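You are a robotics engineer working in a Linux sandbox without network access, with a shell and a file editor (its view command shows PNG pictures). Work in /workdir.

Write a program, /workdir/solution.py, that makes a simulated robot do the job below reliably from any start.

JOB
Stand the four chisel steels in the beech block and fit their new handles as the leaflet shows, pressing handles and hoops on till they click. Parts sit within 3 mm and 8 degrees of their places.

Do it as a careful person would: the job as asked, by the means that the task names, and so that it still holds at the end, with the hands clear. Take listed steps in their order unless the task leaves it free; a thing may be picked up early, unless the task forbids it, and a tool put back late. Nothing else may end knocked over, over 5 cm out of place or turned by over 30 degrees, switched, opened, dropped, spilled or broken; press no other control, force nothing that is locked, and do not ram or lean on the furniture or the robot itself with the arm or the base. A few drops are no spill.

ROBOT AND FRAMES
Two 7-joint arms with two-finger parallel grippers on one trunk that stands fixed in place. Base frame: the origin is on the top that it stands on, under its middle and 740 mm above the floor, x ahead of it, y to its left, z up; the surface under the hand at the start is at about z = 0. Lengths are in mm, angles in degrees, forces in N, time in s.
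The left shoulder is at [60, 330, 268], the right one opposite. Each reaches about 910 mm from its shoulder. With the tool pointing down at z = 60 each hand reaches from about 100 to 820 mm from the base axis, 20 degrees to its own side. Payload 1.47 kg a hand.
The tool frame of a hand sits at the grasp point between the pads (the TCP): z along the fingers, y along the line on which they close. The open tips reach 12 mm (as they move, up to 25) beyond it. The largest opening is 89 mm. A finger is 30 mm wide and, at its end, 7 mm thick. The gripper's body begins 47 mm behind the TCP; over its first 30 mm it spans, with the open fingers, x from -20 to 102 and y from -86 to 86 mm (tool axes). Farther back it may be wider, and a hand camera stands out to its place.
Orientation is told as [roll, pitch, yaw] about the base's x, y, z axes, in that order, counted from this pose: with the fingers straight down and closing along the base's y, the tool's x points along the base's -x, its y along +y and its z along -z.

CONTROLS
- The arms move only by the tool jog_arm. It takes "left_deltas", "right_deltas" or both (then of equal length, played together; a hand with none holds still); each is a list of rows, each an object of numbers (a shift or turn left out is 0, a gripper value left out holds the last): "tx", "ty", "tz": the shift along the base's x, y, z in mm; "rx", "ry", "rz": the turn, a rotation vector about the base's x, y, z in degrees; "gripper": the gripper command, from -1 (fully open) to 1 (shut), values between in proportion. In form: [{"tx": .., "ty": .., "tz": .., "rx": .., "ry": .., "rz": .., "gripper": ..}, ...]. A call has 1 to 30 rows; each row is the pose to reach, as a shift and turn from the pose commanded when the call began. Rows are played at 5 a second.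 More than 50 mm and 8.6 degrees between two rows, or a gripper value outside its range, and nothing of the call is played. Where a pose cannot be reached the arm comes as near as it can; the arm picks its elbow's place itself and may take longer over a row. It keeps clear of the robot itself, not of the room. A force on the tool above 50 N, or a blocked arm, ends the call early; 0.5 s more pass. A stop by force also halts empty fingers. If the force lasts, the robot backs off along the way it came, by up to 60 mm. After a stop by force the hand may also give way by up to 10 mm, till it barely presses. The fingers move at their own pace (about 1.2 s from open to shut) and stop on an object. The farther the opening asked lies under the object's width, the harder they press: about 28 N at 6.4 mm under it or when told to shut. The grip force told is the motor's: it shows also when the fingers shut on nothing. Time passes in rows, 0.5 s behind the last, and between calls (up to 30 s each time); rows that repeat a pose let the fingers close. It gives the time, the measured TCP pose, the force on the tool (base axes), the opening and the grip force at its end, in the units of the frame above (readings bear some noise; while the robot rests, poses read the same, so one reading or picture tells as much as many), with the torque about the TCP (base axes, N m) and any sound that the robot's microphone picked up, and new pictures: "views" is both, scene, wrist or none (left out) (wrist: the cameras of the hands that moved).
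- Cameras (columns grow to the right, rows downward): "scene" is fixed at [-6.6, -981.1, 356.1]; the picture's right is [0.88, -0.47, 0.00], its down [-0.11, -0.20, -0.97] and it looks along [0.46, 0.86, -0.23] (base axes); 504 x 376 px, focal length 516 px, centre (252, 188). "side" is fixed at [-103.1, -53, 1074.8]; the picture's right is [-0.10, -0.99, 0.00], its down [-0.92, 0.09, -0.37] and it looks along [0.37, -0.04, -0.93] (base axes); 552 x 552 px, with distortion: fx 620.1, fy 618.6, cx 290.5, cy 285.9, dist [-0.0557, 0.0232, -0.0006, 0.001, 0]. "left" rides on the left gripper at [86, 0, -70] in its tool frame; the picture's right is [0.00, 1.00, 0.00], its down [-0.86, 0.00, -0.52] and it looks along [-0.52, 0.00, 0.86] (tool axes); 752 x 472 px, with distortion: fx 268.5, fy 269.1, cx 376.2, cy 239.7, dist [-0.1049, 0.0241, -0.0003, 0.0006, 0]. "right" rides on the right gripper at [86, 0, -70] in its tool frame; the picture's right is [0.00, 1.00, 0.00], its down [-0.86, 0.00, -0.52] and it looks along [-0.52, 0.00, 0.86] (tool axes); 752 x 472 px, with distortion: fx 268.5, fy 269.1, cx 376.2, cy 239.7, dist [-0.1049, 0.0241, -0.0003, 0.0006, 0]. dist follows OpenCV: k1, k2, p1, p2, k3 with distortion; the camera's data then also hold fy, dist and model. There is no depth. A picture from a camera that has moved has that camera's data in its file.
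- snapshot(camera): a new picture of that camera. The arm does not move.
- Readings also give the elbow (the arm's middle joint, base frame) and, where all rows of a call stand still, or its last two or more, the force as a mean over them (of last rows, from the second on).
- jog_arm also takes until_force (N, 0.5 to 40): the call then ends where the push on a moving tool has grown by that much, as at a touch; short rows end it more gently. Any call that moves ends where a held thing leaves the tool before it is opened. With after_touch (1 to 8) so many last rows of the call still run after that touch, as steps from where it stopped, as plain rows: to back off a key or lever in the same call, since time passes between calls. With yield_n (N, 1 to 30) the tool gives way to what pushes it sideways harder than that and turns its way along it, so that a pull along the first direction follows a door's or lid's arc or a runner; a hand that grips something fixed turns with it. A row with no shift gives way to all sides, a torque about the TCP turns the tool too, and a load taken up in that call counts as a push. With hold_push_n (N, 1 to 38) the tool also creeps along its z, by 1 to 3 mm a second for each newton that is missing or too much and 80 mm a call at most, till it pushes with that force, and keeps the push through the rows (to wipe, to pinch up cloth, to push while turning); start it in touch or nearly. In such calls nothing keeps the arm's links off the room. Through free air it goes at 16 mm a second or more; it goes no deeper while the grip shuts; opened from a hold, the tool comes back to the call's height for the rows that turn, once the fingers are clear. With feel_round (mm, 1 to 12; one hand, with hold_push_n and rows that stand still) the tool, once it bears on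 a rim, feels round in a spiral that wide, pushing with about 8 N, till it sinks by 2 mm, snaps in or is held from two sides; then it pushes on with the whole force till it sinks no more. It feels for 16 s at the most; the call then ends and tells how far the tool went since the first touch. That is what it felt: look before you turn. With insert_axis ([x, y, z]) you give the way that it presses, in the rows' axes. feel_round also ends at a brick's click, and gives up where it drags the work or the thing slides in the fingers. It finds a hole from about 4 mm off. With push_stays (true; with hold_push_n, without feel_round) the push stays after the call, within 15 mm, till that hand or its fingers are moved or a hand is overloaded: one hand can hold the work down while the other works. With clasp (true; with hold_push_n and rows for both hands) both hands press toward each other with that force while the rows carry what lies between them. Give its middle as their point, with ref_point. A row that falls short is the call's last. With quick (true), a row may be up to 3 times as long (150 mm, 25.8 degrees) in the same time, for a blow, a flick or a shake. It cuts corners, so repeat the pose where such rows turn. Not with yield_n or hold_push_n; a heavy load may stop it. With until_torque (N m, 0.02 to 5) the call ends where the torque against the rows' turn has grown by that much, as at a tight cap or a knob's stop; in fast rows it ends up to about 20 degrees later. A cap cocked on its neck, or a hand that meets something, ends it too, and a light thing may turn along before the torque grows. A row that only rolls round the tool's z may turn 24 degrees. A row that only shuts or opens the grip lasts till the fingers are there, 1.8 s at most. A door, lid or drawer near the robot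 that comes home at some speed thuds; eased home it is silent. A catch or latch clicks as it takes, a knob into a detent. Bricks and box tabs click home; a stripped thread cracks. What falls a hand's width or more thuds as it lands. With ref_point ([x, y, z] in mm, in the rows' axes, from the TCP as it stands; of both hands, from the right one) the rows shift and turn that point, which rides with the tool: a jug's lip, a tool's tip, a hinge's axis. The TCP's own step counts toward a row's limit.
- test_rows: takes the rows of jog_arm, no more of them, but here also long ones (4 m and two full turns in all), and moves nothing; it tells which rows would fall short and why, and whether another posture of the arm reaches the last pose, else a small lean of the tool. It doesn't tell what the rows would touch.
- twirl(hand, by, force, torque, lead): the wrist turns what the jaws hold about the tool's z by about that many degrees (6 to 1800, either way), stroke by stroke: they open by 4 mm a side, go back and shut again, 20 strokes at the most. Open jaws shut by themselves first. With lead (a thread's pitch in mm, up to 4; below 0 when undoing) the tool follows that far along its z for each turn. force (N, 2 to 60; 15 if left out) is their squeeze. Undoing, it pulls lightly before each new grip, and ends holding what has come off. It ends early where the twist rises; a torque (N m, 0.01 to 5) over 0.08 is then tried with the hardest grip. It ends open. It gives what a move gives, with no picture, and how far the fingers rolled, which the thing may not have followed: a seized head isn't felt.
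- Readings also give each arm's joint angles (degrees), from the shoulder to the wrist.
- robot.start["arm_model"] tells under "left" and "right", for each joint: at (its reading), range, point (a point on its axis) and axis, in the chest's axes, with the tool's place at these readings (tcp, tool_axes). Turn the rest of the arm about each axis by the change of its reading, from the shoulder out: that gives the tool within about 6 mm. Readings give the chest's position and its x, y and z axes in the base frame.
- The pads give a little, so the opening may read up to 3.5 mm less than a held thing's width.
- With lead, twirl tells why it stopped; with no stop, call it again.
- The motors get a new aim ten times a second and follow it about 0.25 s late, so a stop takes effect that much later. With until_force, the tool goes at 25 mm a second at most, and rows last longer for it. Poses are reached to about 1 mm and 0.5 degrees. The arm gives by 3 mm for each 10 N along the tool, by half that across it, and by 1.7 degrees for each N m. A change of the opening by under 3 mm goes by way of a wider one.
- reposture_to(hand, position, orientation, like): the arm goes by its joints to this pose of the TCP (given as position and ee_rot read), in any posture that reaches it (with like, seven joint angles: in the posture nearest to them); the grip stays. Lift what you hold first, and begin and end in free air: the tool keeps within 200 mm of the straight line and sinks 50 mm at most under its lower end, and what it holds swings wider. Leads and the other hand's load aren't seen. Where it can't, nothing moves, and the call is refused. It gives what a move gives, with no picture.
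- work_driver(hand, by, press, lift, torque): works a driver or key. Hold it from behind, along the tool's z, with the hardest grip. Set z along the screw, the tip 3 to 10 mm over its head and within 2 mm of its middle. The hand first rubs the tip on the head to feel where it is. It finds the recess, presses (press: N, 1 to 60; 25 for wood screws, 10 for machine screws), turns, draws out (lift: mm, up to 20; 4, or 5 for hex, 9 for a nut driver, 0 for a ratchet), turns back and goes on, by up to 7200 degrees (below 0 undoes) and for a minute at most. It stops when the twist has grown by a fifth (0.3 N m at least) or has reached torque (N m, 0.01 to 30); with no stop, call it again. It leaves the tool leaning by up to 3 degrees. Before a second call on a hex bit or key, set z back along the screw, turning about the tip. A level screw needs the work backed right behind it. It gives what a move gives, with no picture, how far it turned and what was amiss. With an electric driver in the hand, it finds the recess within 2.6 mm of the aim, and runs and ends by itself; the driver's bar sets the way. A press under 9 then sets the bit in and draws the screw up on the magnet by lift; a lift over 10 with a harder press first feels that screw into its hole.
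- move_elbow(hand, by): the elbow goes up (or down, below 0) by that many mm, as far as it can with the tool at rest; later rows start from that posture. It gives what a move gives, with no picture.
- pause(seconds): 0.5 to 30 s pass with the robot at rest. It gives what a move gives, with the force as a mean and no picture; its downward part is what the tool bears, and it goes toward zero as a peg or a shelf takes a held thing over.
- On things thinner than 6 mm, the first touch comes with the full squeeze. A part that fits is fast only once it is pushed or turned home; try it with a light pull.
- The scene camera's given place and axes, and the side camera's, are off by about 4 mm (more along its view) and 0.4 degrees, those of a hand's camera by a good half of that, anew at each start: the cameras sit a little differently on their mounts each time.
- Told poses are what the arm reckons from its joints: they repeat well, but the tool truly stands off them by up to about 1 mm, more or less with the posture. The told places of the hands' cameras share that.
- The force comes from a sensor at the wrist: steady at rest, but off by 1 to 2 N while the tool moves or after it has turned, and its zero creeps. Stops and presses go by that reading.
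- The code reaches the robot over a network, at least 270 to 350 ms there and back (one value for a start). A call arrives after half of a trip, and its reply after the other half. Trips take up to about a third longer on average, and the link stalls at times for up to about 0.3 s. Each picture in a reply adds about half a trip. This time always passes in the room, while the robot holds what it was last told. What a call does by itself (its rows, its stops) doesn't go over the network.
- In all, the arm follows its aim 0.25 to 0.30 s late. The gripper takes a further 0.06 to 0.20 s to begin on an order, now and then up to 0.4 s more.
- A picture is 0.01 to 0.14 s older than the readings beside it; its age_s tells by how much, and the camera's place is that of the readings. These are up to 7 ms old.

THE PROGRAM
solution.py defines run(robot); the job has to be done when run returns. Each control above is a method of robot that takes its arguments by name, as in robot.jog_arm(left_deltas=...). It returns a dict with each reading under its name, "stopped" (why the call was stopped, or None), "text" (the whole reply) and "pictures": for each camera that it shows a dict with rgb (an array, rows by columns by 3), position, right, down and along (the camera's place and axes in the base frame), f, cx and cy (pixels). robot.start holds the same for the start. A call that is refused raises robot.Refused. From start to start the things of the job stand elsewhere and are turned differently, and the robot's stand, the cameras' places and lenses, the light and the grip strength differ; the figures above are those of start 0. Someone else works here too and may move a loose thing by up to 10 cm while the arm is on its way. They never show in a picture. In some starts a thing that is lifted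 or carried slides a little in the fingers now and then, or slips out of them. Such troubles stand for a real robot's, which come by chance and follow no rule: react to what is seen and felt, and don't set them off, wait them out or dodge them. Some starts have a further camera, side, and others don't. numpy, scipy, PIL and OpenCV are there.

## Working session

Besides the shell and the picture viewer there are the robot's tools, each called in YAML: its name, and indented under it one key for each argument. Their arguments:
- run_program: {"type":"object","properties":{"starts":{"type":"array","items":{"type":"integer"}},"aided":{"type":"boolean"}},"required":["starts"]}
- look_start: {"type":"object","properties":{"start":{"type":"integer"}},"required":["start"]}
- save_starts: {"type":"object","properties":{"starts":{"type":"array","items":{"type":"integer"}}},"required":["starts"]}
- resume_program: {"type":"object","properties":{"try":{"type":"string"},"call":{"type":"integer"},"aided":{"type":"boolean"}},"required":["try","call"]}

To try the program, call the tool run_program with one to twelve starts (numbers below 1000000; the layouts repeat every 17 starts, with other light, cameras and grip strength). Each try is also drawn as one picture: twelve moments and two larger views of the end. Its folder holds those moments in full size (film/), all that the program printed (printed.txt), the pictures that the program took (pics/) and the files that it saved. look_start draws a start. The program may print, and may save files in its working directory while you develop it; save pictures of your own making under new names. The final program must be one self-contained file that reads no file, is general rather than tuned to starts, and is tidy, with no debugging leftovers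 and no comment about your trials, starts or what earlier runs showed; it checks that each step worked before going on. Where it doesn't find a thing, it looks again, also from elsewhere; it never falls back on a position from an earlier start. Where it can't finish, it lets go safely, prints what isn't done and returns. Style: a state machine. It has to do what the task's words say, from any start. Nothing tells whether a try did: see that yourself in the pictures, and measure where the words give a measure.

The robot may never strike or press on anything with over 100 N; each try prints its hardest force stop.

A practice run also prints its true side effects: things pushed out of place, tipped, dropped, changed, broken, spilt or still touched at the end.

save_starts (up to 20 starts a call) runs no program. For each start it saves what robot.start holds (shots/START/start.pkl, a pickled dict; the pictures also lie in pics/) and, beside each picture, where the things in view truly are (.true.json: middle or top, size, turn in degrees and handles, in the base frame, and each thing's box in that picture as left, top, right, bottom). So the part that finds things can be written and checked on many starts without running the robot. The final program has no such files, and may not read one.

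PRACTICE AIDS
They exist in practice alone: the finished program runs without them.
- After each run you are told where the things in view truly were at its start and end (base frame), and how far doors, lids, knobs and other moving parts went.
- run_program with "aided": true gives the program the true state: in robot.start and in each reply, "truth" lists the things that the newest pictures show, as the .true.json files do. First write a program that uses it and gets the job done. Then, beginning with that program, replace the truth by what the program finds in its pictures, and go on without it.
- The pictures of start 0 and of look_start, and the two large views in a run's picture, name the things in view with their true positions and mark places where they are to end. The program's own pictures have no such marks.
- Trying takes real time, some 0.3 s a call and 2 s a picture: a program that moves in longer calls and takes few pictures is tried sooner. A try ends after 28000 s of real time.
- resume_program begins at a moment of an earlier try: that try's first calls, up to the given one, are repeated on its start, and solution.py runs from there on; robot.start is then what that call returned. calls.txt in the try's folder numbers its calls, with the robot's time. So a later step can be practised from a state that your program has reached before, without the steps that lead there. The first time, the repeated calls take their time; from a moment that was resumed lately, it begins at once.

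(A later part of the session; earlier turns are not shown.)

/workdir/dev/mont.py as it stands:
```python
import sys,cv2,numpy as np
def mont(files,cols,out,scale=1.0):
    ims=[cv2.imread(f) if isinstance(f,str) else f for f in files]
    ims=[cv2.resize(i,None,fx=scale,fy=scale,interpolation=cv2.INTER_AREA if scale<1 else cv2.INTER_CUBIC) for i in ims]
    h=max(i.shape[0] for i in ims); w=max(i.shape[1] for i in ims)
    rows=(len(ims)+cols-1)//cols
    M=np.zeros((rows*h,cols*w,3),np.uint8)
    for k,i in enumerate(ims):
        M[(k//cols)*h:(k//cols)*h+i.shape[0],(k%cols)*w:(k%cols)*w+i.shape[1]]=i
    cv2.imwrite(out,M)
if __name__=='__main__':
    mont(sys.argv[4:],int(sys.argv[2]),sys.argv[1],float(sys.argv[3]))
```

```bash
cd /workdir; cat src/i_job.py; cat dev/hooks.py dev/off.py dev/dbg.py
```

```text
# ---------------------------------------------------------------- the job

# x, y, yaw and pitch of the left hand for a look over the bench; the right one's are their mirror images.
SURVEY = [(400, 130, 0, 0), (240, 240, 0, 15), (360, 480, 75, 0), (200, 480, 120, 15),
          (240, 160, 105, 0), (480, 120, 180, 0), (480, 320, 180, 0)]
BENCH_AREA = np.array([[0, 576], [-576, 576]])
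OPEN = 89
AIM_OFFSETS = [(0, 0), (0, 0), (1.2, 0), (-1.2, 0), (0, 1.2), (0, -1.2)]


def aligned(pose, target):
    """A pose brought onto a target's place and axis by the least turn."""
    axis = np.cross(pose[:3, 2], target[:3, 2])
    swing = turn(*np.degrees(np.arcsin(length(axis))) * axis / max(length(axis), 1e-9))
    return shift(*origin(target)) @ swing @ shift(*-origin(pose)) @ pose


def strayed(before, after, kind):
    """How far either end of a part is from where it was; a ring's axis counts as if it were longer."""
    ends = (kind.height / 2 + np.array([[-1], [1]]) * max(kind.height / 2, 20)) * UP
    return length(placed(before, ends) - placed(after, ends)).max()


class Job:
    """The state machine.  Each state is a method that gives the next one; a Setback leads to recover."""

    def __init__(self, robot):
        self.mover, self.bench = Mover(robot), Bench()
        self.planner = Planner(self.bench, self.mover.arms)
        self.stacks = [[] for _ in SLOT_Y]
        self.views, self.doubted = [], []
        self.arm = self.mover.arms[0]
        self.part = self.size = self.move = self.held = self.lost_at = None
        self.surveys = self.attempts = self.clicks = 0
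        self.patience = 60

    def run(self):
        state = self.survey
        while state:
            try:
                state = state()
            except Setback as setback:
                print(f"{state.__name__}: {setback}")
                self.patience -= 1
                state = None if state == self.finish else self.recover if self.patience > 0 else self.finish
        undone = [f"{kind.name} in slot {size + 1}" for size, stack in enumerate(self.stacks)
                  for kind in build(size)[len(stack):]]
        print("Not done: " + ", ".join(undone) if undone else "All four chisels are fitted.")

    # ---- finding things

    def survey(self):
        """Look over the whole bench, each time from somewhat different places."""
        relief = self.bench.relief()
        dx, dy, _ = rotated(turn(z=137 * self.surveys), np.array([45.0, 0, 0])) * (self.surveys > 0)
        self.surveys += 1
        for self.arm, (x, y, yaw, pitch) in itertools.product(self.mover.arms, SURVEY):
            side = self.arm.side
            goal = (shift(x + dx, side * (y + dy), 230) @ turn(z=side * (yaw + abs(dx))) @ turn(y=pitch)
                    @ POINTING_DOWN)
            goal = clear_above(goal[None], relief)
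            if np.isfinite(reach_cost(self.arm, goal, relief))[0]:
                self.views.append(self.mover.travel(self.arm, goal[0], relief, OPEN, look=True))
        first = self.bench.block is None
        if first and self.bench.find_block(self.views) < SURE:
            self.bench.__init__()
            raise Setback("the block was not found")
        self.bench.search(self.views, *BENCH_AREA)
        if first:
            self.bench.recalibrate(self.views)
        self.views = []
        return self.choose

    def look(self, points):
        """Take a picture of some points, from another side than the pictures so far."""
        self.arm = self.planner.nearest_arm(points.mean(0))
        goal = self.planner.viewpoint(points, self.arm, self.views)
        self.views.append(self.mover.travel(self.arm, goal, self.bench.relief(), OPEN, look=True))

    def confirm(self, part, views):
        """Whether the pictures show a part about where it was; if so, its pose is brought up to date."""
        relief, seen = self.bench.relief([part]), Part(part.kind, part.pose)
        views = self.bench.best_views(part, views, relief)
        if views and self.bench.fit(seen, views, relief) > LIKELY - 0.15 and length(seen.middle - part.middle) > 3:
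            self.bench.fit(seen, views, relief)
        if seen.score > LIKELY:
            part.pose, part.score = seen.pose, seen.score
        return seen.score > LIKELY

    def lose(self, part, place):
        """Forget where a part is; gives the state that looks for it."""
        print(f"a {part.kind.name} is not where it was")
        if part in self.bench.parts:
            self.bench.parts.remove(part)
        self.lost_at, self.views = place, self.views[-1:]
        self.surveys, self.patience = min(self.surveys, 1), self.patience - 1
        return self.search_nearby

    def search_nearby(self):
        """Look round the place where a part went missing."""
        centre = np.clip(self.lost_at[:2], *(BENCH_AREA + [[100, 0], [0, 0]]).T)
        for offset in rotated(turn(z=[20, 110, 200, 290]), np.array([70.0, 0, 0])):
            spot = np.clip(centre + offset[:2], *(BENCH_AREA + [[130, 0], [0, 0]]).T)
            self.look(np.c_[spot + grid(*[(-30, 0, 30)] * 2), np.full(9, 25)])
        self.bench.search(self.views, *(centre[:, None] + (-120, 120)))
        return self.choose

    # ---- taking a part

    def choose(self):
        """Pick the next part of the leaflet's current step."""
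        step = min(map(len, self.stacks))
        tasks = [(part, size) for size, stack in enumerate(self.stacks) for part in self.bench.parts
                 if len(stack) == step < 4 and part.kind is build(size)[step] and not part.fitted
                 and part.size in (None, size)]
        if step == 4 or self.patience <= 0:
            return self.finish
        if self.bench.block is None or self.bench.missing() and self.surveys < (2 if tasks else 4):
            return self.survey
        if not tasks:
            return self.finish
        self.part, self.size = min(tasks, key=lambda task: (
            task[0].failures, task[0] is not self.part, task[0].upright == (task[0].kind is HANDLE)))
        return self.locate

    def locate(self):
        """Look at the part closely, and at any neighbour that doesn't show where it should."""
        part, self.views = self.part, []
        for _ in range(1 if part.upright else 2):
            self.look(part.points)
        if not self.confirm(part, self.views):
            return self.lose(part, part.middle)
        for other in [other for other in self.bench.parts if other is not part and not other.fitted]:
            if length(other.middle - part.middle) < 160 and not self.bench.shows(other, self.views):
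                self.look(other.points)
                if not self.confirm(other, self.views[-1:]):
                    return self.lose(other, other.middle)
        return self.approach

    def seat(self):
        """Where the part belongs, from what has last been seen of its slot or its stack."""
        stack = self.stacks[self.size]
        foot = stack[0].pose if stack else self.bench.block @ shift(0, SLOT_Y[self.size], SLOT_FOOT)
        return foot @ shift(z=self.part.kind.seat)

    def approach(self):
        """Plan the move, bring the open fingers over the part, and look once more."""
        self.move = move = self.planner.next_move(self.part, self.seat(), self.stacks[self.size], self.arm)
        if not move:
            raise Setback(f"no way found to take a {self.part.kind.name}")
        part, before, self.arm = move.part, move.part.pose, move.arm
        tips = placed(move.pick, hand_points(round(move.opening))[0])[:, 2].min()
        self.mover.grip(self.arm, move.opening)
        view = self.mover.travel(self.arm, raised(move.pick, part.points[:, 2].max() + 14 - tips),
                                 self.bench.relief(), look=True)
        if not self.confirm(part, [view]) if part.upright else not self.bench.shows(part, [view]):
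            self.views = [view]
            self.rise()
            return self.lose(part, part.middle)
        if strayed(before, part.pose, part.kind) > 3:
            self.patience -= 1
            self.rise()
            return self.choose if self.patience <= 0 else self.approach
        self.move = move._replace(pick=shift(*(origin(part.pose) - origin(before)) * (1, 1, 0)) @ move.pick)
        return self.take

    def take(self):
        """Go down round the part, shut the fingers and lift it."""
        move, arm = self.move, self.arm
        self.mover.slide(arm, raised(move.pick, origin(arm.tool)[2] - origin(move.pick)[2]))
        if self.mover.press(arm, move.pick, 4) > 3:
            raise Setback("the fingers met something on the way down")
        self.mover.grip(arm, 0)
        if not self.is_holding():
            raise Setback(f"the fingers shut to {arm.width:.1f} mm, not on a {move.part.kind.name}")
        self.bench.parts.remove(move.part)
        self.hold(inverse(move.grasp))
        self.views, self.attempts, self.clicks = [], 0, self.mover.clicks
        self.mover.slide(arm, raised(arm.tool, 48), step=12)
        return self.carry

    def is_holding(self):
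        return -min(4, self.move.width / 2) < self.arm.width - self.move.width < 2.5

    def hold(self, pose):
        """Note how the part sits in the tool's frame; None when the hand is empty."""
        self.held = pose
        self.arm.load = np.zeros((0, 3)) if pose is None else placed(pose, self.move.part.kind.points)

    def rise(self):
        """Draw the hand straight up, clear of everything."""
        self.mover.slide(self.arm, clear_above(self.arm.tool[None], self.bench.relief())[0], step=15)

    # ---- placing it

    def carry(self):
        """Bring the part over its goal and look at it there."""
        move = self.move
        over = raised(move.goal, HOVER + move.fits * move.part.kind.entry) @ inverse(self.held)
        self.views = [self.mover.travel(self.arm, over, self.bench.relief(), look=True)]
        return self.align if move.fits else self.set_down

    def measure_held(self, view):
        """See how the part sits between the pads."""
        kind = self.move.part.kind
        if not self.is_holding():
            raise Setback(f"the {kind.name} has left the fingers")
        axis = self.held[:3, 2]
        along = (fingertip(self.move.width) - 8) * axis[2] - origin(self.held) @ axis
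        frame = shift(*origin(self.held) + np.clip(along, 0, kind.height) * axis) @ turn(y=np.degrees(
            np.arctan2(axis[0], axis[2])))
        spread, best = [3, 1, 3, 1.5, 5, 7 if kind.is_steel else 0.1], (None, 0)
        for slid, swung in grid((0, -7, 7), (0, -12, 12)):
            start = view.tool @ nudged(frame, [0, 0, slid, 0, swung, 0]) @ self.held
            fit = refine(kind.shape, start, [view], view.tool @ frame, spread, reach=4)
            best = max(best, fit, key=lambda fit: fit[1])
            if best[1] > SURE:
                break
        if best[1] < LIKELY - 0.1:
            raise Setback(f"the {kind.name} doesn't show in the fingers")
        self.hold(inverse(view.tool) @ best[0])
        view.mask(placed(best[0], kind.points[::3]))

    def measure_seat(self, view):
        """See where the slot is, or how the chisel stands in it."""
        stack = self.stacks[self.size]
        hidden = self.bench.relief(stack).hides
        pivot = self.bench.block @ shift(0, SLOT_Y[self.size], BLOCK_TOP)
        if stack:
            showing = stack[2:] or stack
            shape = Shape(*[(piece, lift + part.kind.seat) for part in showing for piece, lift in part.kind.shape.pieces])
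            foot, score = refine(shape, stack[0].pose, [view], pivot, [1.5, 1.5, 0.5, 1.5, 1.5, 2], hidden, 7)
        else:
            block, score = refine(BLOCK, self.bench.block, [view], pivot, [2, 2, 0.4, 0.05, 0.05, 0.7], hidden, 5)
        if score < LIKELY - 0.1:
            raise Setback(f"slot {self.size + 1} doesn't show where it should")
        for part in stack:
            part.pose = foot @ shift(z=part.kind.seat)
        if not stack:
            self.bench.settle(block, self.bench.board)

    def seated_tool(self):
        """The tool's pose with the held part on its seat."""
        seat = self.seat() @ shift(*AIM_OFFSETS[self.attempts % len(AIM_OFFSETS)])
        if self.part.kind.is_steel:
            return seat @ turn(z=180 * (self.move.goal[:3, 0] @ seat[:3, 0] < 0)) @ inverse(self.held)
        return aligned(self.arm.tool @ self.held, seat) @ inverse(self.held)

    def over_seat(self, height):
        return shift(*height * self.seat()[:3, 2]) @ self.seated_tool()

    def align(self):
        """Measure the part and its seat in one picture, and line them up."""
        for _ in range(3):
            self.measure_held(self.views[-1])
            self.measure_seat(self.views[-1])
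            over = self.over_seat(self.part.kind.entry + HOVER)
            if strayed(over @ self.held, self.arm.tool @ self.held, self.part.kind) < 4:
                break
            self.views = [self.mover.slide(self.arm, over, look=True)]
        return self.insert

    def insert(self):
        """Lower the part onto its seat; press a handle or a hoop until it clicks."""
        kind, arm = self.part.kind, self.arm
        self.mover.slide(arm, self.over_seat(kind.entry + 5), step=8)
        goal = self.over_seat(-5)
        for force in (3, 8, 14):
            left = self.mover.press(arm, goal, force) - 5
            if not self.is_holding():
                raise Setback(f"the {kind.name} has left the fingers")
            if self.mover.clicks > self.clicks or left < 3 and kind not in (HANDLE, HOOP):
                return self.release
            if left > kind.entry - 4:
                break
        raise Setback(f"the {kind.name} stopped {left:.0f} mm short of its seat")

    def set_down(self):
        """Lower the part onto a free spot."""
        self.measure_held(self.views[-1])
        move, arm = self.move, self.arm
        goal = aligned(arm.tool @ self.held, move.goal) @ inverse(self.held)
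        tips = placed(goal, hand_points(round(move.width))[0])[:, 2].min()
        goal = raised(goal, max(-2, BOARD_TOP + 0.5 - tips))
        self.mover.slide(arm, raised(goal, 14), step=8)
        self.mover.press(arm, goal, 3)
        return self.release

    def release(self):
        part = self.move.part
        part.pose = self.arm.tool @ self.held
        self.mover.grip(self.arm, self.move.opening)
        self.hold(None)
        self.bench.parts.append(part)
        if self.move.fits:
            return self.check
        part.pose = raised(part.pose, BOARD_TOP - part.points[:, 2].min())
        self.patience -= 1
        self.rise()
        return self.choose

    def check(self):
        """Make sure, with the hand drawn back, that the part sits on its seat."""
        part, stack, seat = self.part, self.stacks[self.size], self.seat()
        part.pose = aligned(part.pose, seat)
        view = self.mover.slide(self.arm, clear_above(self.arm.tool[None], self.bench.relief())[0], look=True, step=15)
        pivot = self.bench.block @ shift(0, SLOT_Y[self.size], BLOCK_TOP)
        pose, score = refine(part.kind.shape, part.pose, [view], pivot, [1, 1, 3, 1, 1, 2],
                             self.bench.relief(stack + [part]).hides, 5)
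        if self.mover.clicks == self.clicks and (score < LIKELY or abs(origin(pose)[2] - origin(seat)[2]) > 3):
            self.views = [view]
            return self.lose(part, part.middle)
        part.fitted, part.size = True, self.size
        stack.append(part)
        return self.choose

    # ---- when something goes wrong

    def recover(self):
        """Get the hand clear, and go on from what it holds."""
        move, arm = self.move, self.arm
        if self.held is not None and self.is_holding():
            self.attempts += 1
            self.mover.slide(arm, raised(arm.tool, move.part.kind.entry), step=5)
            return self.carry
        dropped, place = self.held is not None, origin(arm.tool)
        self.hold(None)
        if move and arm.width < move.opening:
            self.mover.grip(arm, move.opening)
        self.rise()
        if dropped:
            return self.lose(move.part, place)
        if self.part:
            self.part.failures += 1
        return self.choose

    def finish(self):
        """Leave the hands clear."""
        for arm in self.mover.arms:
            self.mover.park(arm, self.bench.relief())


def run(robot):
    Job(robot).run()
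"""development wrapper: logs to log.txt, saves overlays in dbg/"""
import sys,os,time,pickle,re,inspect,resource,traceback
sys.path.insert(0,'/workdir/dev')
import numpy as np, cv2
cv2.setNumThreads(1)
def install(M):
    np.set_printoptions(precision=1,suppress=True,linewidth=200)
    os.makedirs('dbg',exist_ok=True); F=open('log.txt','w',buffering=1); S=dict(n=0,t=0,k=0,truth={})
    def log(*a): print(*a,file=F)
    M.print=lambda *a:(log('!!',*a),print('#%d'%S['n'],*a))
    call=M.Mover.call
    def c(self,control,**kw):
        S['n']+=1
        try: r=call(self,control,**kw)
        except M.Setback as e: log(' #%d refused'%S['n'],e); raise
        S['t']=r.get('t',0); h=re.findall(r'heard[^\n]*|out of reach[^\n]*',r['text'])
        name='left' if 'left_deltas' in kw or kw.get('hand')=='left' else 'right'
        if r['stopped'] or h or 'until_force' in kw:
            log('   #%d'%S['n'],control,kw.get('until_force',''),'STOP %s'%r['stopped'][:60] if r['stopped'] else '',*h,np.array(r[name+'_position']),'F',np.array(r[name+'_wrist_force']),'w',r[name+'_gripper_width'])
        if r.get('truth'): S['truth']=r['truth']
        return r
    M.Mover.call=c
    def crop(v,shape,pose,hidden):
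        P,px,n,w=[i[0] for i in v.outline(shape,pose[None])]
        if hidden is not None and len(P): w=w*~hidden(P,v.eye)
        if not len(px): return None
        lo=np.clip(px.min(0)-14,0,[700,420]).astype(int); hi=np.clip(px.max(0)+14,lo+20,[752,472]).astype(int); s=min(4,420/max(hi-lo))
        im=cv2.resize(v.rgb[lo[1]:hi[1],lo[0]:hi[0],::-1],None,fx=s,fy=s,interpolation=cv2.INTER_CUBIC); im=(255*(im/255.)**.8).astype(np.uint8)
        for u in ((px[w>.2]-lo+.5)*s-.5): cv2.circle(im,(int(u[0]*16),int(u[1]*16)),12,(0,255,0),-1,cv2.LINE_AA,4)
        return im
    def save(tag,views,shape,pose,hidden,score):
        for j,v in enumerate(views[:2]):
            im=crop(v,shape,pose,hidden)
            if im is None: continue
            cv2.putText(im,'%d %s %.2f'%(S['n'],tag,score),(2,12),0,.42,(0,0,255),1,cv2.LINE_AA); S['k']+=1
            cv2.imwrite('dbg/%03d_%03d_%s.jpg'%(S['n'],S['k'],tag),im)
    refine=M.refine; last={}
    def rf(shape,pose,views,frame,spread,hidden=None,reach=6.0):
        p,sc=refine(shape,pose,views,frame,spread,hidden,reach); who=sys._getframe(1).f_code.co_name
        if who in('measure_held','measure_seat','check','shows','measure_block','measure_stack','is_seated'):
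            if who!='shows' or sc<.45:
                m=M.inverse(frame)@p@M.inverse(pose)@frame
                log('   ',who,'%.2f'%sc,M.origin(m),M.rotation_vector(m),*([M.origin(frame)] if who=='shows' else [])); save(who.replace('measure_',''),views,shape,p,hidden,sc)
        return p,sc
    M.refine=rf
    fit=M.Bench.fit
    def ft(self,part,views,relief,reach=6.0):
        before=part.middle; sc=fit(self,part,views,relief,reach)
        if sys._getframe(2).f_code.co_name!='search':
            log('    fit',part.kind.name,len(views),'%.2f'%sc,part.middle,'d',part.middle-before,'lean %.0f'%M.lean(part.pose)); save('fit',views,part.kind.shape,part.pose,relief.hides,sc)
        return sc
    M.Bench.fit=ft
    nm=M.Planner.next_move
    def nmv(self,*a):
        m=nm(self,*a)
        if m:
            tl=lambda T:'%+d'%((180-M.lean(T))*np.sign(T[2,0]+1e-6))
            log('    plan',m.part.kind.name,m.arm.name,'%.1f'%m.cost,'fit' if m.fits else 'PARK %s'%M.origin(m.goal),tl(m.pick),tl(m.goal@m.grasp),'w',m.width,m.opening)
        return m
    M.Planner.next_move=nmv
    def wrap(name):
        f=getattr(M.Job,name)
        def g(self,*a):
            if name in('choose','recover','survey','search_nearby','press_home','finish'): log('#%d t%.0f'%(S['n'],S['t']),name)
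            if name=='locate': log('  locate',self.part.kind.name,self.part.middle,'-> slot',self.size)
            if name in('survey','search_nearby','choose'):
                try: pickle.dump(dict(block=self.bench.block,board=self.bench.board,mounts=[a.mount for a in self.mover.arms],parts=[(p.kind.name,p.pose,p.score,p.size,p.fitted,p.colour) for p in self.bench.parts]),open('dbg/state%03d.pkl'%S['n'],'wb'))
                except Exception: pass
            r=f(self,*a)
            if name in('survey','search_nearby'): log('    found',' '.join('%s(%d,%d,%d)%.2f'%(p.kind.name[:3],*p.middle[:2],M.lean(p.pose),p.score) for p in self.bench.parts if not p.fitted),'missing',[k.name for k in self.bench.missing()])
            return r
        g.__name__=name; setattr(M.Job,name,g)
    for n in('survey','search_nearby','choose','locate','recover','finish','press_home'):
        if hasattr(M.Job,n): wrap(n)
    def done(): print('calls',S['n'],'t %.0f'%S['t'],'cpu %.0f'%time.process_time(),'MB',resource.getrusage(0).ru_maxrss//1024)
    return S,log,done
"""offline helpers"""
import sys; sys.path.insert(0,'/workdir'); sys.path.insert(0,'/workdir/dev')
import json,glob,os,pickle,time
import numpy as np, cv2
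import main as M
from main import *
from rect import vstack,hstack
from mont import mont
np.set_printoptions(precision=2,suppress=True,linewidth=160)
CAM=np.eye(4); CAM[:3,:3]=np.array([[0,1,0],[-.8563,0,-.5164],[-.5164,0,.8563]]).T; CAM[:3,3]=[86,0,-70]
class FakeArm:
    def __init__(s,name): s.name=name; s.mount=np.eye(4); s.width=88.9; s.tool=None
def loadview(fn,arms,width=88.9):
    p=json.load(open(fn[:-4]+'.json')); p['rgb']=cv2.imread(fn)[:,:,::-1].copy()
    arm=arms['left' if 'left' in os.path.basename(fn) else 'right']
    T=np.eye(4); u,_,v=np.linalg.svd(np.array([p['right'],p['down'],p['along']]).T); T[:3,:3]=u@v; T[:3,3]=p['position']
    arm.tool=T@inverse(CAM); arm.width=width
    v=View(p,arm); v.name=os.path.basename(fn); return v
def newarms(): return {h:FakeArm(h) for h in('left','right')}
def draw(v,items,box=None,s=4,gamma=.8,mask=False,hidden=None):
    """items: [(shape,pose)]"""
    O=[[i[0] for i in v.outline(sh,p[None])] for sh,p in items]
    if box is None:
        px=np.vstack([o[1] for o in O]); lo=np.maximum(px.min(0)-12,0).astype(int); hi=np.minimum(px.max(0)+12,[752,472]).astype(int); box=(*lo,*hi)
    x0,y0,x1,y1=box
    if x1<=x0 or y1<=y0: return np.zeros((4,4,3),np.uint8)
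    im=v.rgb[y0:y1,x0:x1,::-1].copy()
    if mask: im[v.free[y0:y1,x0:x1]==0,2]=120
    im=(255*(cv2.resize(im,None,fx=s,fy=s,interpolation=cv2.INTER_CUBIC)/255.)**gamma).astype(np.uint8)
    for P,px,n,w in O:
        if hidden: w=w*~hidden(P,v.eye)
        for u in ((px[w>.2]-[x0,y0]+.5)*s-.5): cv2.circle(im,(int(u[0]*16),int(u[1]*16)),16 if s>2 else 8,(0,255,0),-1,cv2.LINE_AA,4)
    return im
def sheet(ims,W=1500):
    rows=[];row=[];w=0
    for i in ims:
        if w+i.shape[1]>W and row: rows.append(hstack(row));row=[];w=0
        row.append(i);w+=i.shape[1]+2
    rows.append(hstack(row)); return vstack(rows)
from truth import layout
def rundir(s): return sorted(glob.glob(f'/workdir/runs/*_start{s}'))[0]
def survey(s):
    arms=newarms(); F=[f for f in sorted(glob.glob(rundir(s)+'/pics/*.png')) if ('left' in f or 'right' in f) and '/000_' not in f]
    return arms,[loadview(f,arms) for f in F]
def trueblock(s):
    t=[t for t in layout(s) if t['name'].startswith('narrow')][0]['centre']
    return np.array([335 if t[0]>450 else 285,t[1]-235.])
def show(im,name='/tmp/m.png'): cv2.imwrite(name,im)
def calibrated(s):
    arms,V=survey(s); tb=trueblock(s)
    b,bo=calibrate(V,[BLOCK,BOARD],[shift(*tb)]*2,Relief(placed(shift(*tb),np.vstack([board_fittings(),block_top()]))).hides,9)
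    return arms,V,b,bo
def truepose(t,flip=False):
    """rough pose from a truth record"""
    n=t['name']; kind=FERRULE if 'ferr' in n else HOOP if 'hoop' in n else HANDLE if 'handle' in n else STEELS[['na','me','wi','br'].index(n[:2])]
    if t['tilt']<5: R=np.eye(4)
    else: R=turn(z=t['yaw']-90+180*flip)@turn(y=t['tilt'])
    return kind,shift(*t['centre'])@R@shift(z=-kind.height/2)
def part_refine(kind,pose,V,hid,up,reaches=7):
    c=placed(pose,UP[None]*kind.height/2)[0]
    return refine(kind.shape,pose,V,shift(*c),[4,4,1,.2,.2,3] if up else [4,4,4,10,10,10],hid,reaches)
KINDS={k.name:k for k in STEELS+[FERRULE,HANDLE,HOOP]}
def known(s):
    arms,V=survey(s); B=Bench(); b,bo,parts,mounts=pickle.load(open(f'/workdir/dev/found{s}.pkl','rb'))
    for k in arms: arms[k].mount=mounts[k]
    for v in V: v.mask_gripper()
    B.settle(b,bo)
    for n,p,sc,col in parts: B.parts.append(Part(KINDS[n],p,sc)); B.parts[-1].colour=col
    return arms,V,B
def state(run,n):
    d=glob.glob(f'/workdir/runs/{run}')[0]; S=pickle.load(open(f'{d}/dbg/state{n:03d}.pkl','rb')); B=Bench(); B.settle(S['block'],S['board'])
    for nm,p,sc,size,fit,col in S['parts']:
        q=Part(KINDS[nm],p,sc); q.size,q.fitted,q.colour=size,fit,col; B.parts.append(q)
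    st=pickle.load(open('/workdir/shots/0/start.pkl','rb')); arms=[Arm(n,st) for n in('left','right')]
    for a,m in zip(arms,S['mounts']): a.mount=m
    return B,arms
"""dbg.py RUN pattern [max]  -> /tmp/m.png"""
from off import *
import re
run=glob.glob(f'/workdir/runs/{sys.argv[1]}')[0]; F=[f for f in sorted(glob.glob(run+'/dbg/*.jpg')) if re.search(sys.argv[2],os.path.basename(f))][:int(sys.argv[3]) if len(sys.argv)>3 else 24]
h=int(sys.argv[4]) if len(sys.argv)>4 else 260
ims=[cv2.imread(f) for f in F]; ims=[cv2.resize(i,None,fx=min(1,h/i.shape[0]),fy=min(1,h/i.shape[0]),interpolation=cv2.INTER_AREA) for i in ims]
show(sheet(ims,1400))
```

View /workdir/start0/pics/000_side.png

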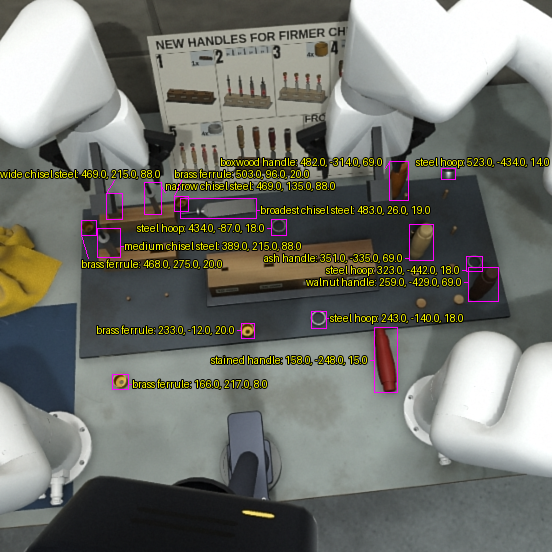

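```bash
cd /workdir; ls runs/015_start4 runs/015_start4/film; cut -c1-170 runs/015_start4/log.txt | head -150
```

```text
runs/015_start4:
calls.txt
dbg
film
film.png
log.txt
pics
printed.txt
solution.py

runs/015_start4/film:
00_0s.png
01_25s.png
02_65s.png
03_109s.png
04_158s.png
05_197s.png
06_281s.png
07_354s.png
08_492s.png
09_612s.png
10_797s.png
11_841s.png
#0 t0 survey
    found 10 (468,235,0)0.59 16 (388,315,1)0.61 22 (468,315,1)0.59 han(231,-49,0)0.76 han(461,-74,0)0.69 han(246,-133,0)0.63 han(219,-319,0)0.61 fer(340,263,0)0.76 fer(23
#23 t64 choose
  locate 10 mm steel [469.  235.3  88.3] -> slot 0
    fit 10 mm steel 1 0.66 [468.4 235.4  89.2] d [-0.6  0.1  1. ] lean 1
    plan 10 mm steel left 0.5 fit +1 +0 w 6.6 22.6
    fit 10 mm steel 1 0.52 [469.  235.7  90.6] d [0.5 0.3 1.3] lean 1
    plan 10 mm steel left 0.2 fit +0 +0 w 6.6 22.6
    fit 10 mm steel 1 0.52 [470.4 235.3  91.5] d [ 1.4 -0.4  0.9] lean 0
   #32 jog_arm 4  [472.  235.3 158.3] F [0.2 0.3 0.1] w 22.8
    measure_held 0.67 [ 2.5 -0.3 -1.1] [ 0.2  1.7 -0.5]
    measure_seat 0.88 [ 0.5 -0.2  0.2] [-0. -0.  0.]
    measure_held 0.68 [ 0.6 -0.4 -0.2] [-0.1 -0.3  1.7]
    measure_seat 0.88 [-0.4  0.3  0. ] [-0. -0. -0.]
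   #38 jog_arm 3 STOP stopped in row 20 (left hand): the force on the tool changed [338.9 116.9 170.6] F [ 0.4 -0.2  0.7] w 6.8
    check 0.54 [ 0.9 -0.   0.4] [ 0.   1.2 -0.1]
#40 t133 choose
  locate 16 mm steel [388.9 315.4  88. ] -> slot 1
    fit 16 mm steel 1 0.64 [390.  316.   89.2] d [1.1 0.6 1.2] lean 1
    plan 16 mm steel left 0.4 fit +0 +0 w 6.6 22.6
    fit 16 mm steel 1 0.54 [389.3 315.5  89.7] d [-0.6 -0.6  0.6] lean 0
   #45 jog_arm 4  [387.6 316.8 156.9] F [0.  0.4 0. ] w 22.4
    measure_held 0.68 [-0.2 -0.3 -0.8] [-0.1 -0.6  4.5]
    measure_seat 0.88 [ 0.1  0.1 -0.3] [-0.  0.  0.]
   #50 jog_arm 3 STOP stopped in row 21 (left hand): the force on the tool changed [335.5  38.8 169.1] F [0.4 0.3 0.2] w 6.8
    check 0.52 [ 0.8 -0.3  0.6] [-0.   0.9  0.2]
#52 t166 choose
  locate 22 mm steel [468.9 315.4  87.8] -> slot 2
    fit 22 mm steel 1 0.60 [469.1 315.8  89.5] d [0.2 0.3 1.7] lean 1
    shows 0.43 [-0.   0.1 -0. ] [ 0.1 -0.2  0. ] [340.3 263.5  19.5]
    plan 22 mm steel left 0.4 fit +0 +0 w 6.6 22.6
    fit 22 mm steel 1 0.52 [469.6 315.7  91. ] d [ 0.6 -0.   1.5] lean 0
   #57 jog_arm 4  [469.9 317.9 157.6] F [-0.2  0.   0.3] w 22.8
    measure_held 0.65 [ 1.5 -0.1 -1. ] [0.  1.  2.4]
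    measure_seat 0.90 [-0.2 -0.1 -0.1] [-0.  0. -0.]
   #62 jog_arm 3 STOP stopped in row 20 (left hand): the force on the tool changed [336.9 -39.2 169.5] F [0.4 0.2 0.2] w 6.8
    check 0.53 [ 0.7 -0.1  0.7] [-0.   0.9  0.3]
#64 t200 choose
  locate 30 mm steel [423.2 187.6  18.6] -> slot 3
    fit 30 mm steel 2 0.69 [422.6 188.   17.7] d [-0.6  0.4 -0.9] lean 85
    plan ferrule left 15.3 PARK [460.1  70.1  11.6] +0 +0 w 23 39
    fit ferrule 1 0.75 [466.2  18.   19.7] d [-0.2  1.1 -0. ] lean 0
   #70 jog_arm 4  [470.6  21.5  39.1] F [-0.5 -0.2  0. ] w 39.2
    measure_held 0.67 [-0.7  0.6  0.4] [ 0.7 -0.7  0. ]
   #75 jog_arm 3 STOP stopped in row 7 (left hand): the force on the tool changed  [464.5  73.9  39.4] F [ 0.4  0.  -0.2] w 23.2
#77 t237 choose
  locate 30 mm steel [422.6 188.   17.7] -> slot 3
    fit 30 mm steel 2 0.72 [422.8 187.7  17.9] d [ 0.2 -0.3  0.2] lean 85
    plan ferrule left 14.9 PARK [480.1 120.1  11.6] +0 +0 w 23 39
    fit ferrule 1 0.73 [459.8  69.4  19.6] d [-0.3 -0.6 -0.5] lean 0
   #83 jog_arm 4  [459.3  69.2  40. ] F [-0.1  0.1  0.1] w 38.8
    measure_held 0.63 [ 0.7  0.3 -1.1] [ 0.2 -2.   0. ]
   #88 jog_arm 3 STOP stopped in row 7 (left hand): the force on the tool changed  [481.1 119.9  40.1] F [0.2 0.2 0.4] w 22.8
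#90 t274 choose
  locate 30 mm steel [422.8 187.7  17.9] -> slot 3
    fit 30 mm steel 2 0.63 [423.3 187.6  18.8] d [ 0.5 -0.1  0.9] lean 87
    plan ferrule left 17.1 PARK [460.   60.1  11.6] +0 +0 w 23 39
    fit ferrule 1 0.61 [481.6 117.6  16.4] d [ 0.7 -2.2 -3.6] lean 178
    fit ferrule 1 0.62 [481.6 117.4  16.1] d [ 0.  -0.2 -0.3] lean 178
    plan 30 mm steel left 14.5 PARK [430.1  18.3  14. ] -2 -4 w 30 39
   #100 jog_arm 4  [421.2 177.5  39.6] F [-0.1 -0.1  0.3] w 38.4
    measure_held 0.66 [-0.1  0.6  1. ] [ 0.1 -1.1  0.2]
   #105 jog_arm 3 STOP stopped in row 7 (left hand): the force on the tool changed  [431.   77.8  39.7] F [0.1 0.2 0.4] w 30.0
#107 t322 choose
  locate 30 mm steel [430.3  89.1  19.2] -> slot 3
    fit 30 mm steel 2 0.71 [430.4  88.6  17.6] d [ 0.  -0.5 -1.7] lean 85
    shows 0.41 [-0.2  1.3 -0.6] [0.7 0.  0. ] [481.6 117.4  16.1]
    plan 30 mm steel left 8.1 fit +40 -44 w 6.6 22.6
   #113 jog_arm 4  [430.5 155.6  43.4] F [ 0.  -0.1  0.4] w 22.4
    measure_held 0.69 [-1.1 -0.3  0.3] [-0.  -0.6 -0.6]
    measure_seat 0.92 [ 0.2  0.  -0.4] [-0. -0.  0.]
   #118 jog_arm 3 STOP stopped in row 21 (left hand): the force on the tool changed [ 353.8 -116.5  168.5] F [ 0.2 -0.1  0. ] w 6.8
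    check 0.64 [-0.5  0.3  0.5] [-0.1 -0.2  0. ]
#120 t364 choose
  locate ferrule [235.  259.3  19.3] -> slot 0
    fit ferrule 1 0.72 [234.8 259.   18.9] d [-0.1 -0.3 -0.4] lean 0
    plan ferrule right 1.7 fit +0 +0 w 23 39
    fit ferrule 1 0.70 [235.  257.9  19. ] d [ 0.2 -1.1  0. ] lean 0
   #127 jog_arm 4  [235.7 257.8  38.9] F [0.1 0.2 0. ] w 38.8
    measure_held 0.47 [ 0.4 -0.1 -0.5] [-1.1  0.6  0. ]
    measure_held 0.52 [ 0.2 -0.3 -0.7] [0.2 9.4 0. ]
    measure_held 0.49 [ 0.1 -0.4 -0.1] [-0.2 -9.3  0. ]
    measure_held 0.27 [ 2.9 -0.2  1.4] [ 0.7  8.  -0. ]
    measure_held 0.26 [-4.  -0.3  1. ] [ -0.2 -17.7  -0. ]
    measure_held 0.21 [ 1.3 -0.3  0.8] [ 0.2  6.1 -0. ]
    measure_held 0.15 [-0.6 -0.4 -1.2] [ 0.1  2.  -0. ]
    measure_held 0.22 [-0.2 -0.3 -0.9] [ 0.3 -4.3  0. ]
    measure_held 0.17 [-4.3 -0.2  1.3] [ 0.1 -0.3 -0. ]
    measure_seat 0.49 [ 0.3 -0.4  0. ] [0.1 0.8 0.1]
   #132 jog_arm 3 STOP stopped in row 17 (right hand): the force on the tool change [337.9 116.6 167.1] F [-0.1  0.   0.2] w 23.2
    check 0.44 [ 0.2  0.2 -0.4] [-0.4 -0.3  0. ]
#134 t406 choose
  locate ferrule [340.3 263.5  19.5] -> slot 1
    fit ferrule 1 0.76 [339.8 263.9  19.1] d [-0.6  0.4 -0.4] lean 0
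    plan ferrule left 1.6 fit +0 +0 w 23 39
    fit ferrule 1 0.68 [339.4 263.8  19.1] d [-0.3 -0.1  0. ] lean 0
   #140 jog_arm 4  [339.4 264.2  38.8] F [0.  0.2 0. ] w 39.2
    measure_held 0.52 [ 1.1  0.3 -0.6] [ 0.7 -0.7  0. ]
    measure_seat 0.58 [ 0.2 -0.1  0. ] [-0.1  1.2  0.4]
    measure_held 0.55 [ 0.8 -0.1 -0.5] [ 0.7  0.4 -0. ]
    measure_seat 0.58 [0.2 0.1 0. ] [-0.1 -0.2  0.5]
   #146 jog_arm 3 STOP stopped in row 6 (left hand): the force on the tool changed  [338.6  38.  196.3] F [-1.1  0.2  0.2] w 23.2
   #147 jog_arm 8 STOP stopped in row 4 (left hand): the force on the tool changed  [338.8  37.7 195.8] F [-0.8 -0.2 -0.6] w 23.2
   #148 jog_arm 14  [338.2  37.9 167.2] F [-4.4  1.3  7.3] w 23.2
    check 0.49 [-0.1  0.3 -1.4] [-0.4  0.5  0. ]
#150 t450 choose
  locate ferrule [388.3 358.5  19.6] -> slot 2
    fit ferrule 1 0.72 [387.7 358.2  19.1] d [-0.5 -0.3 -0.5] lean 0
    plan ferrule left 1.7 fit +0 +0 w 23 39
    fit ferrule 1 0.73 [388.  357.9  19.1] d [ 0.3 -0.4  0. ] lean 0
   #155 jog_arm 4  [387.9 368.   41.4] F [ 0.  -0.1  0.4] w 39.2
    measure_held 0.59 [ 2.  -0.2 -1.9] [-0.5 -0.5 -0. ]
    measure_seat 0.58 [-0.5 -0.1  0.1] [-0.1  0.1 -0.5]
   #160 jog_arm 3 STOP stopped in row 18 (left hand): the force on the tool changed [345.2 -33.4 170. ] F [-0.4  0.2  0.8] w 23.2
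    check 0.63 [ 0.8 -0.2  1.1] [-0.7  1.9  0. ]
#162 t484 choose
  locate ferrule [481.6 117.4  16.1] -> slot 3
    fit ferrule 2 0.77 [481.7 119.1  19.6] d [0.1 1.7 3.4] lean 0
    fit ferrule 2 0.77 [481.7 119.2  19.6] d [0. 0. 0.] lean 0
    plan ferrule left 0.7 fit +0 +0 w 23 39
    fit ferrule 1 0.73 [481.  120.   19.5] d [-0.7  0.8 -0. ] lean 0
   #168 jog_arm 4  [481.  120.1  39.3] F [ 0.1  0.3 -0.2] w 39.6
    measure_held 0.49 [ 0.3  1.  -0.8] [-0.7 -0.2 -0. ]
    measure_held 0.49 [ 0.3  0.9 -1. ] [ 0.3 10.5  0. ]
    measure_held 0.40 [0.2 1.  0.2] [ 1.2 -0.4 -0. ]
    measure_held 0.25 [ 3.1 -0.2  0.3] [-0.6 10.4  0. ]
    measure_held 0.27 [-2.9  0.4  0.1] [  0.3 -12.6   0. ]
    measure_held 0.31 [0.3 0.  1.2] [-0.3  4.4  0. ]
    measure_held 0.14 [ 0.  -0.6 -0.3] [ 0.4  1.2 -0. ]
    measure_held 0.14 [-1.2 -0.8 -0.6] [0.3 0.7 0. ]
    measure_held 0.12 [-0.4  0.   0.8] [ 0.  -4.8 -0. ]
    measure_seat 0.60 [-0.5  0.4  0.1] [-0.2 -0.1 -0.1]
   #173 jog_arm 3 STOP stopped in row 17 (left hand): the force on the tool changed [ 335.  -115.7  167.6] F [0.2 0.3 0.1] w 23.2
    check 0.49 [ 0.1  0.1 -0.5] [-0.1 -0.6  0. ]
#175 t520 choose
  locate handle [ 219.8 -319.7   69.3] -> slot 0
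    fit handle 1 0.66 [ 220.4 -319.3   68.9] d [ 0.6  0.4 -0.4] lean 0
    plan handle left 1.1 fit +0 +0 w 31.6 47.6
    fit handle 1 0.65 [ 220.  -318.5   68.9] d [-0.4  0.8 -0. ] lean 0
   #183 jog_arm 4  [ 222.4 -316.5   87.1] F [-0.1  0.3  0. ] w 47.2
    measure_held 0.64 [ 0.7  0.8 -0.1] [-0.7  0.5  0. ]
    measure_seat 0.50 [0.4 1.1 0.1] [-0.2 -0.2 -0. ]
   #188 jog_arm 3 STOP stopped in row 17 (left hand): the force on the tool changed heard: snap [338.  120.  217.8] F [-0.1  0.1 -1.5] w 31.2
    check 0.73 [-0.3 -0.5 -0.1] [ 0.1  0.1 -0. ]
#190 t569 choose
  locate handle [ 246.9 -133.4   69.2] -> slot 1
    fit handle 1 0.65 [ 247.  -133.1   68.7] d [ 0.1  0.3 -0.4] lean 0
    plan handle right 0.9 fit +0 +1 w 31.6 47.6
    fit handle 1 0.62 [ 247.  -133.6   68.7] d [-0.  -0.5  0. ] lean 0
   #196 jog_arm 4  [ 243.3 -128.2   87.6] F [-0.3 -0.2 -0.1] w 47.6
```

```bash
cd /workdir; cut -c1-210 runs/015_start1/log.txt | grep -v "^    shows\|^    fit" | head -110
```

```text
#0 t0 survey
    found 10 (417,384,0)0.60 16 (337,464,0)0.63 22 (417,464,0)0.63 han(122,-9,0)0.72 han(514,-100,0)0.71 han(381,-140,0)0.70 han(458,-138,0)0.67 fer(395,153,0)0.80 fer(198,132,0)0.76 fer(377,508,0)0.73 fer(312,
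#23 t72 choose
  locate 10 mm steel [417.2 384.8  89. ] -> slot 0
    plan 10 mm steel left 0.9 fit +0 +0 w 6.6 22.6
   #29 jog_arm 4  [416.5 383.8 157.2] F [0.  0.2 0. ] w 22.7
   #32 jog_arm  STOP stopped in row 9 (left hand): the held thing left the tool;  [284.1 267.1 231.4] F [-0.1  0.   0. ] w 0.0
!! carry: the left arm was stopped: stopped in row 9 (left hand): the held thing left the tool; the commanded pose is now the measured one
#32 t120 recover
!! a 10 mm steel is not where it was
#34 t124 search_nearby
    found 16 (337,464,0)0.63 22 (417,464,0)0.63 han(122,-9,0)0.72 han(514,-100,0)0.71 han(381,-140,0)0.70 han(458,-138,0)0.67 fer(395,153,0)0.80 fer(198,132,0)0.76 fer(377,508,0)0.73 fer(312,556,0)0.68 30 (456,
#38 t138 choose
  locate 16 mm steel [337.2 464.8  89.1] -> slot 1
    plan 16 mm steel left 0.4 fit +0 +0 w 6.6 22.6
   #43 jog_arm 4  [337.1 464.7 156.9] F [-0.1  0.   0. ] w 22.7
   #45 jog_arm  STOP stopped in row 6 (left hand): the held thing left the tool;  [336.6 464.5 205.3] F [0.1 0.  0. ] w 0.0
!! take: the left arm was stopped: stopped in row 6 (left hand): the held thing left the tool; the commanded pose is now the measured one
#45 t160 recover
!! a 16 mm steel is not where it was
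#47 t163 search_nearby
   #52 jog_arm  STOP stopped in row 4 (left hand): the force on the tool passed i [303.5 428.2 156.3] F [-4.9  1.1  1.2] w 88.3
!! search_nearby: the left arm was stopped: stopped in row 4 (left hand): the force on the tool passed its limit at 50 N (the readings are from after the stop); the commanded pose is now the measured one
#52 t180 recover
#53 t182 choose
#53 t182 survey
    found 22 (417,464,0)0.63 han(122,-9,0)0.72 han(514,-100,0)0.71 han(381,-140,0)0.70 han(458,-138,0)0.67 fer(395,153,0)0.80 fer(198,132,0)0.76 fer(377,508,0)0.73 fer(312,556,0)0.68 30 (456,86,85)0.65 hoo(363,
#72 t239 choose
  locate 22 mm steel [417.1 464.9  89. ] -> slot 2
!! a 22 mm steel is not where it was
#74 t271 search_nearby
    found han(122,-9,0)0.72 han(514,-100,0)0.71 han(381,-140,0)0.70 han(458,-138,0)0.67 fer(395,153,0)0.80 fer(198,132,0)0.76 fer(377,508,0)0.73 fer(312,556,0)0.68 30 (456,86,85)0.65 hoo(363,83,0)0.81 hoo(409,5
#79 t291 choose
  locate 10 mm steel [292.3 322.7  19.3] -> slot 0
!! a 10 mm steel is not where it was
#81 t312 search_nearby
    found han(122,-9,0)0.72 han(514,-100,0)0.71 han(381,-140,0)0.70 han(458,-138,0)0.67 fer(395,153,0)0.80 fer(198,132,0)0.76 fer(377,508,0)0.73 fer(312,556,0)0.68 30 (456,86,85)0.65 hoo(363,83,0)0.81 hoo(409,5
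#86 t333 choose
  locate 10 mm steel [310.9 310.1  18.4] -> slot 0
!! approach: no way found to take a 10 mm steel
#88 t342 recover
#89 t345 choose
  locate 16 mm steel [350.8  51.7  16.5] -> slot 1
!! a ferrule is not where it was
#93 t361 search_nearby
    found han(122,-9,0)0.72 han(514,-100,0)0.71 han(381,-140,0)0.70 han(458,-138,0)0.67 fer(198,132,0)0.76 fer(377,508,0)0.73 fer(312,556,0)0.68 30 (456,86,85)0.65 hoo(363,83,0)0.81 hoo(409,57,0)0.80 hoo(90,-20
#97 t375 choose
  locate 16 mm steel [351.3  51.9  17.3] -> slot 1
!! a 16 mm steel is not where it was
#99 t383 search_nearby
    found han(122,-9,0)0.72 han(514,-100,0)0.71 han(381,-140,0)0.70 han(458,-138,0)0.67 fer(198,132,0)0.76 fer(377,508,0)0.73 fer(312,556,0)0.68 30 (456,86,85)0.65 hoo(363,83,0)0.81 hoo(409,57,0)0.80 hoo(90,-20
#104 t407 choose
  locate 16 mm steel [483.5 -73.6   9.5] -> slot 1
!! a 16 mm steel is not where it was
#107 t433 search_nearby
    found han(122,-9,0)0.72 han(514,-100,0)0.71 han(381,-140,0)0.70 han(458,-138,0)0.67 fer(198,132,0)0.76 fer(377,508,0)0.73 fer(312,556,0)0.68 30 (456,86,85)0.65 hoo(363,83,0)0.81 hoo(409,57,0)0.80 hoo(90,-20
#114 t465 choose
#114 t465 survey
    found han(122,-9,0)0.72 han(514,-100,0)0.71 han(381,-140,0)0.70 han(458,-138,0)0.67 fer(198,132,0)0.76 fer(377,508,0)0.73 fer(312,556,0)0.68 30 (456,86,85)0.65 hoo(363,83,0)0.81 hoo(409,57,0)0.80 hoo(90,-20
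#135 t542 choose
  locate 16 mm steel [268.5 -12.5  18.6] -> slot 1
!! a 16 mm steel is not where it was
#138 t577 search_nearby
    found han(122,-9,0)0.72 han(514,-100,0)0.71 han(381,-140,0)0.70 han(458,-138,0)0.67 fer(198,132,0)0.76 fer(377,508,0)0.73 fer(312,556,0)0.68 30 (456,86,85)0.65 hoo(363,83,0)0.81 hoo(409,57,0)0.80 hoo(90,-20
#147 t610 choose
  locate 16 mm steel [334.8  51.7  16.1] -> slot 1
!! a ferrule is not where it was
#151 t642 search_nearby
    found han(122,-9,0)0.72 han(514,-100,0)0.71 han(381,-140,0)0.70 han(458,-138,0)0.67 fer(377,508,0)0.73 fer(312,556,0)0.68 30 (456,86,85)0.65 hoo(363,83,0)0.81 hoo(409,57,0)0.80 hoo(90,-209,0)0.76 22 (477,44
#160 t673 choose
  locate 16 mm steel [334.   51.8  14.1] -> slot 1
!! a 30 mm steel is not where it was
#163 t684 search_nearby
    found han(122,-9,0)0.72 han(514,-100,0)0.71 han(381,-140,0)0.70 han(458,-138,0)0.67 fer(377,508,0)0.73 fer(312,556,0)0.68 hoo(363,83,0)0.81 hoo(409,57,0)0.80 hoo(90,-209,0)0.76 22 (477,449,87)0.42 10 (310,3
#169 t704 choose
  locate 16 mm steel [334.2  50.3  14.2] -> slot 1
!! a hoop is not where it was
#173 t720 search_nearby
    found han(122,-9,0)0.72 han(514,-100,0)0.71 han(381,-140,0)0.70 han(458,-138,0)0.67 fer(377,508,0)0.73 fer(312,556,0)0.68 hoo(409,57,0)0.80 hoo(90,-209,0)0.76 22 (477,449,87)0.42 10 (310,310,85)0.66 hoo(170
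#177 t737 choose
  locate 16 mm steel [334.4  50.5  15.4] -> slot 1
!! a hoop is not where it was
#180 t748 search_nearby
    found han(122,-9,0)0.72 han(514,-100,0)0.71 han(381,-140,0)0.70 han(458,-138,0)0.67 fer(377,508,0)0.73 fer(312,556,0)0.68 hoo(90,-209,0)0.76 22 (477,449,87)0.42 10 (310,310,85)0.66 hoo(170,218,0)0.75 fer(40
#185 t771 choose
  locate 16 mm steel [334.7  50.3  15.5] -> slot 1
!! approach: no way found to take a 16 mm steel
#188 t787 recover
#189 t790 choose
  locate 22 mm steel [477.4 449.5  11.7] -> slot 2
!! a ferrule is not where it was
#192 t802 search_nearby
   #196 move_elbow   out of reach, approached as far as the arm can: row 1 [311.3 485.  152.1] F [-0.2 -0.6  0.3] w 88.8
    found han(122,-9,0)0.72 han(514,-100,0)0.71 han(381,-140,0)0.70 han(458,-138,0)0.67 fer(312,556,0)0.68 hoo(90,-209,0)0.76 22 (477,449,87)0.40 10 (310,310,85)0.66 hoo(170,218,0)0.75 16 (334,49,88)0.51 fer(21
#199 t827 choose
#199 t827 survey
   #204 move_elbow   out of reach, approached as far as the arm can: row 1 [327.3 510.9 230.6] F [-0.1 -0.6  0.2] w 88.8
   #206 move_elbow   out of reach, approached as far as the arm can: row 1 [168.7 510.9 229.8] F [ 0.4 -0.4  0.1] w 88.8
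    found han(122,-9,0)0.72 han(514,-100,0)0.71 han(381,-140,0)0.70 han(458,-138,0)0.67 fer(312,556,0)0.68 hoo(90,-209,0)0.76 22 (477,449,87)0.40 10 (310,310,85)0.66 hoo(170,218,0)0.75 16 (334,49,88)0.51 fer(21
#221 t889 choose
  locate 22 mm steel [477.6 449.2  12.5] -> slot 2
    plan 22 mm steel left 13.4 PARK [408.7 331.8  13.8] +8 +8 w 22 38
!! approach: the left arm fell short of its goal
#227 t917 recover
!! recover: the left arm fell short of its goal
#228 t919 recover
#230 t922 choose
  locate 30 mm steel [468.8  67.9  19.9] -> slot 3
!! locate: the left arm fell short of its goal
#231 t926 recover
```

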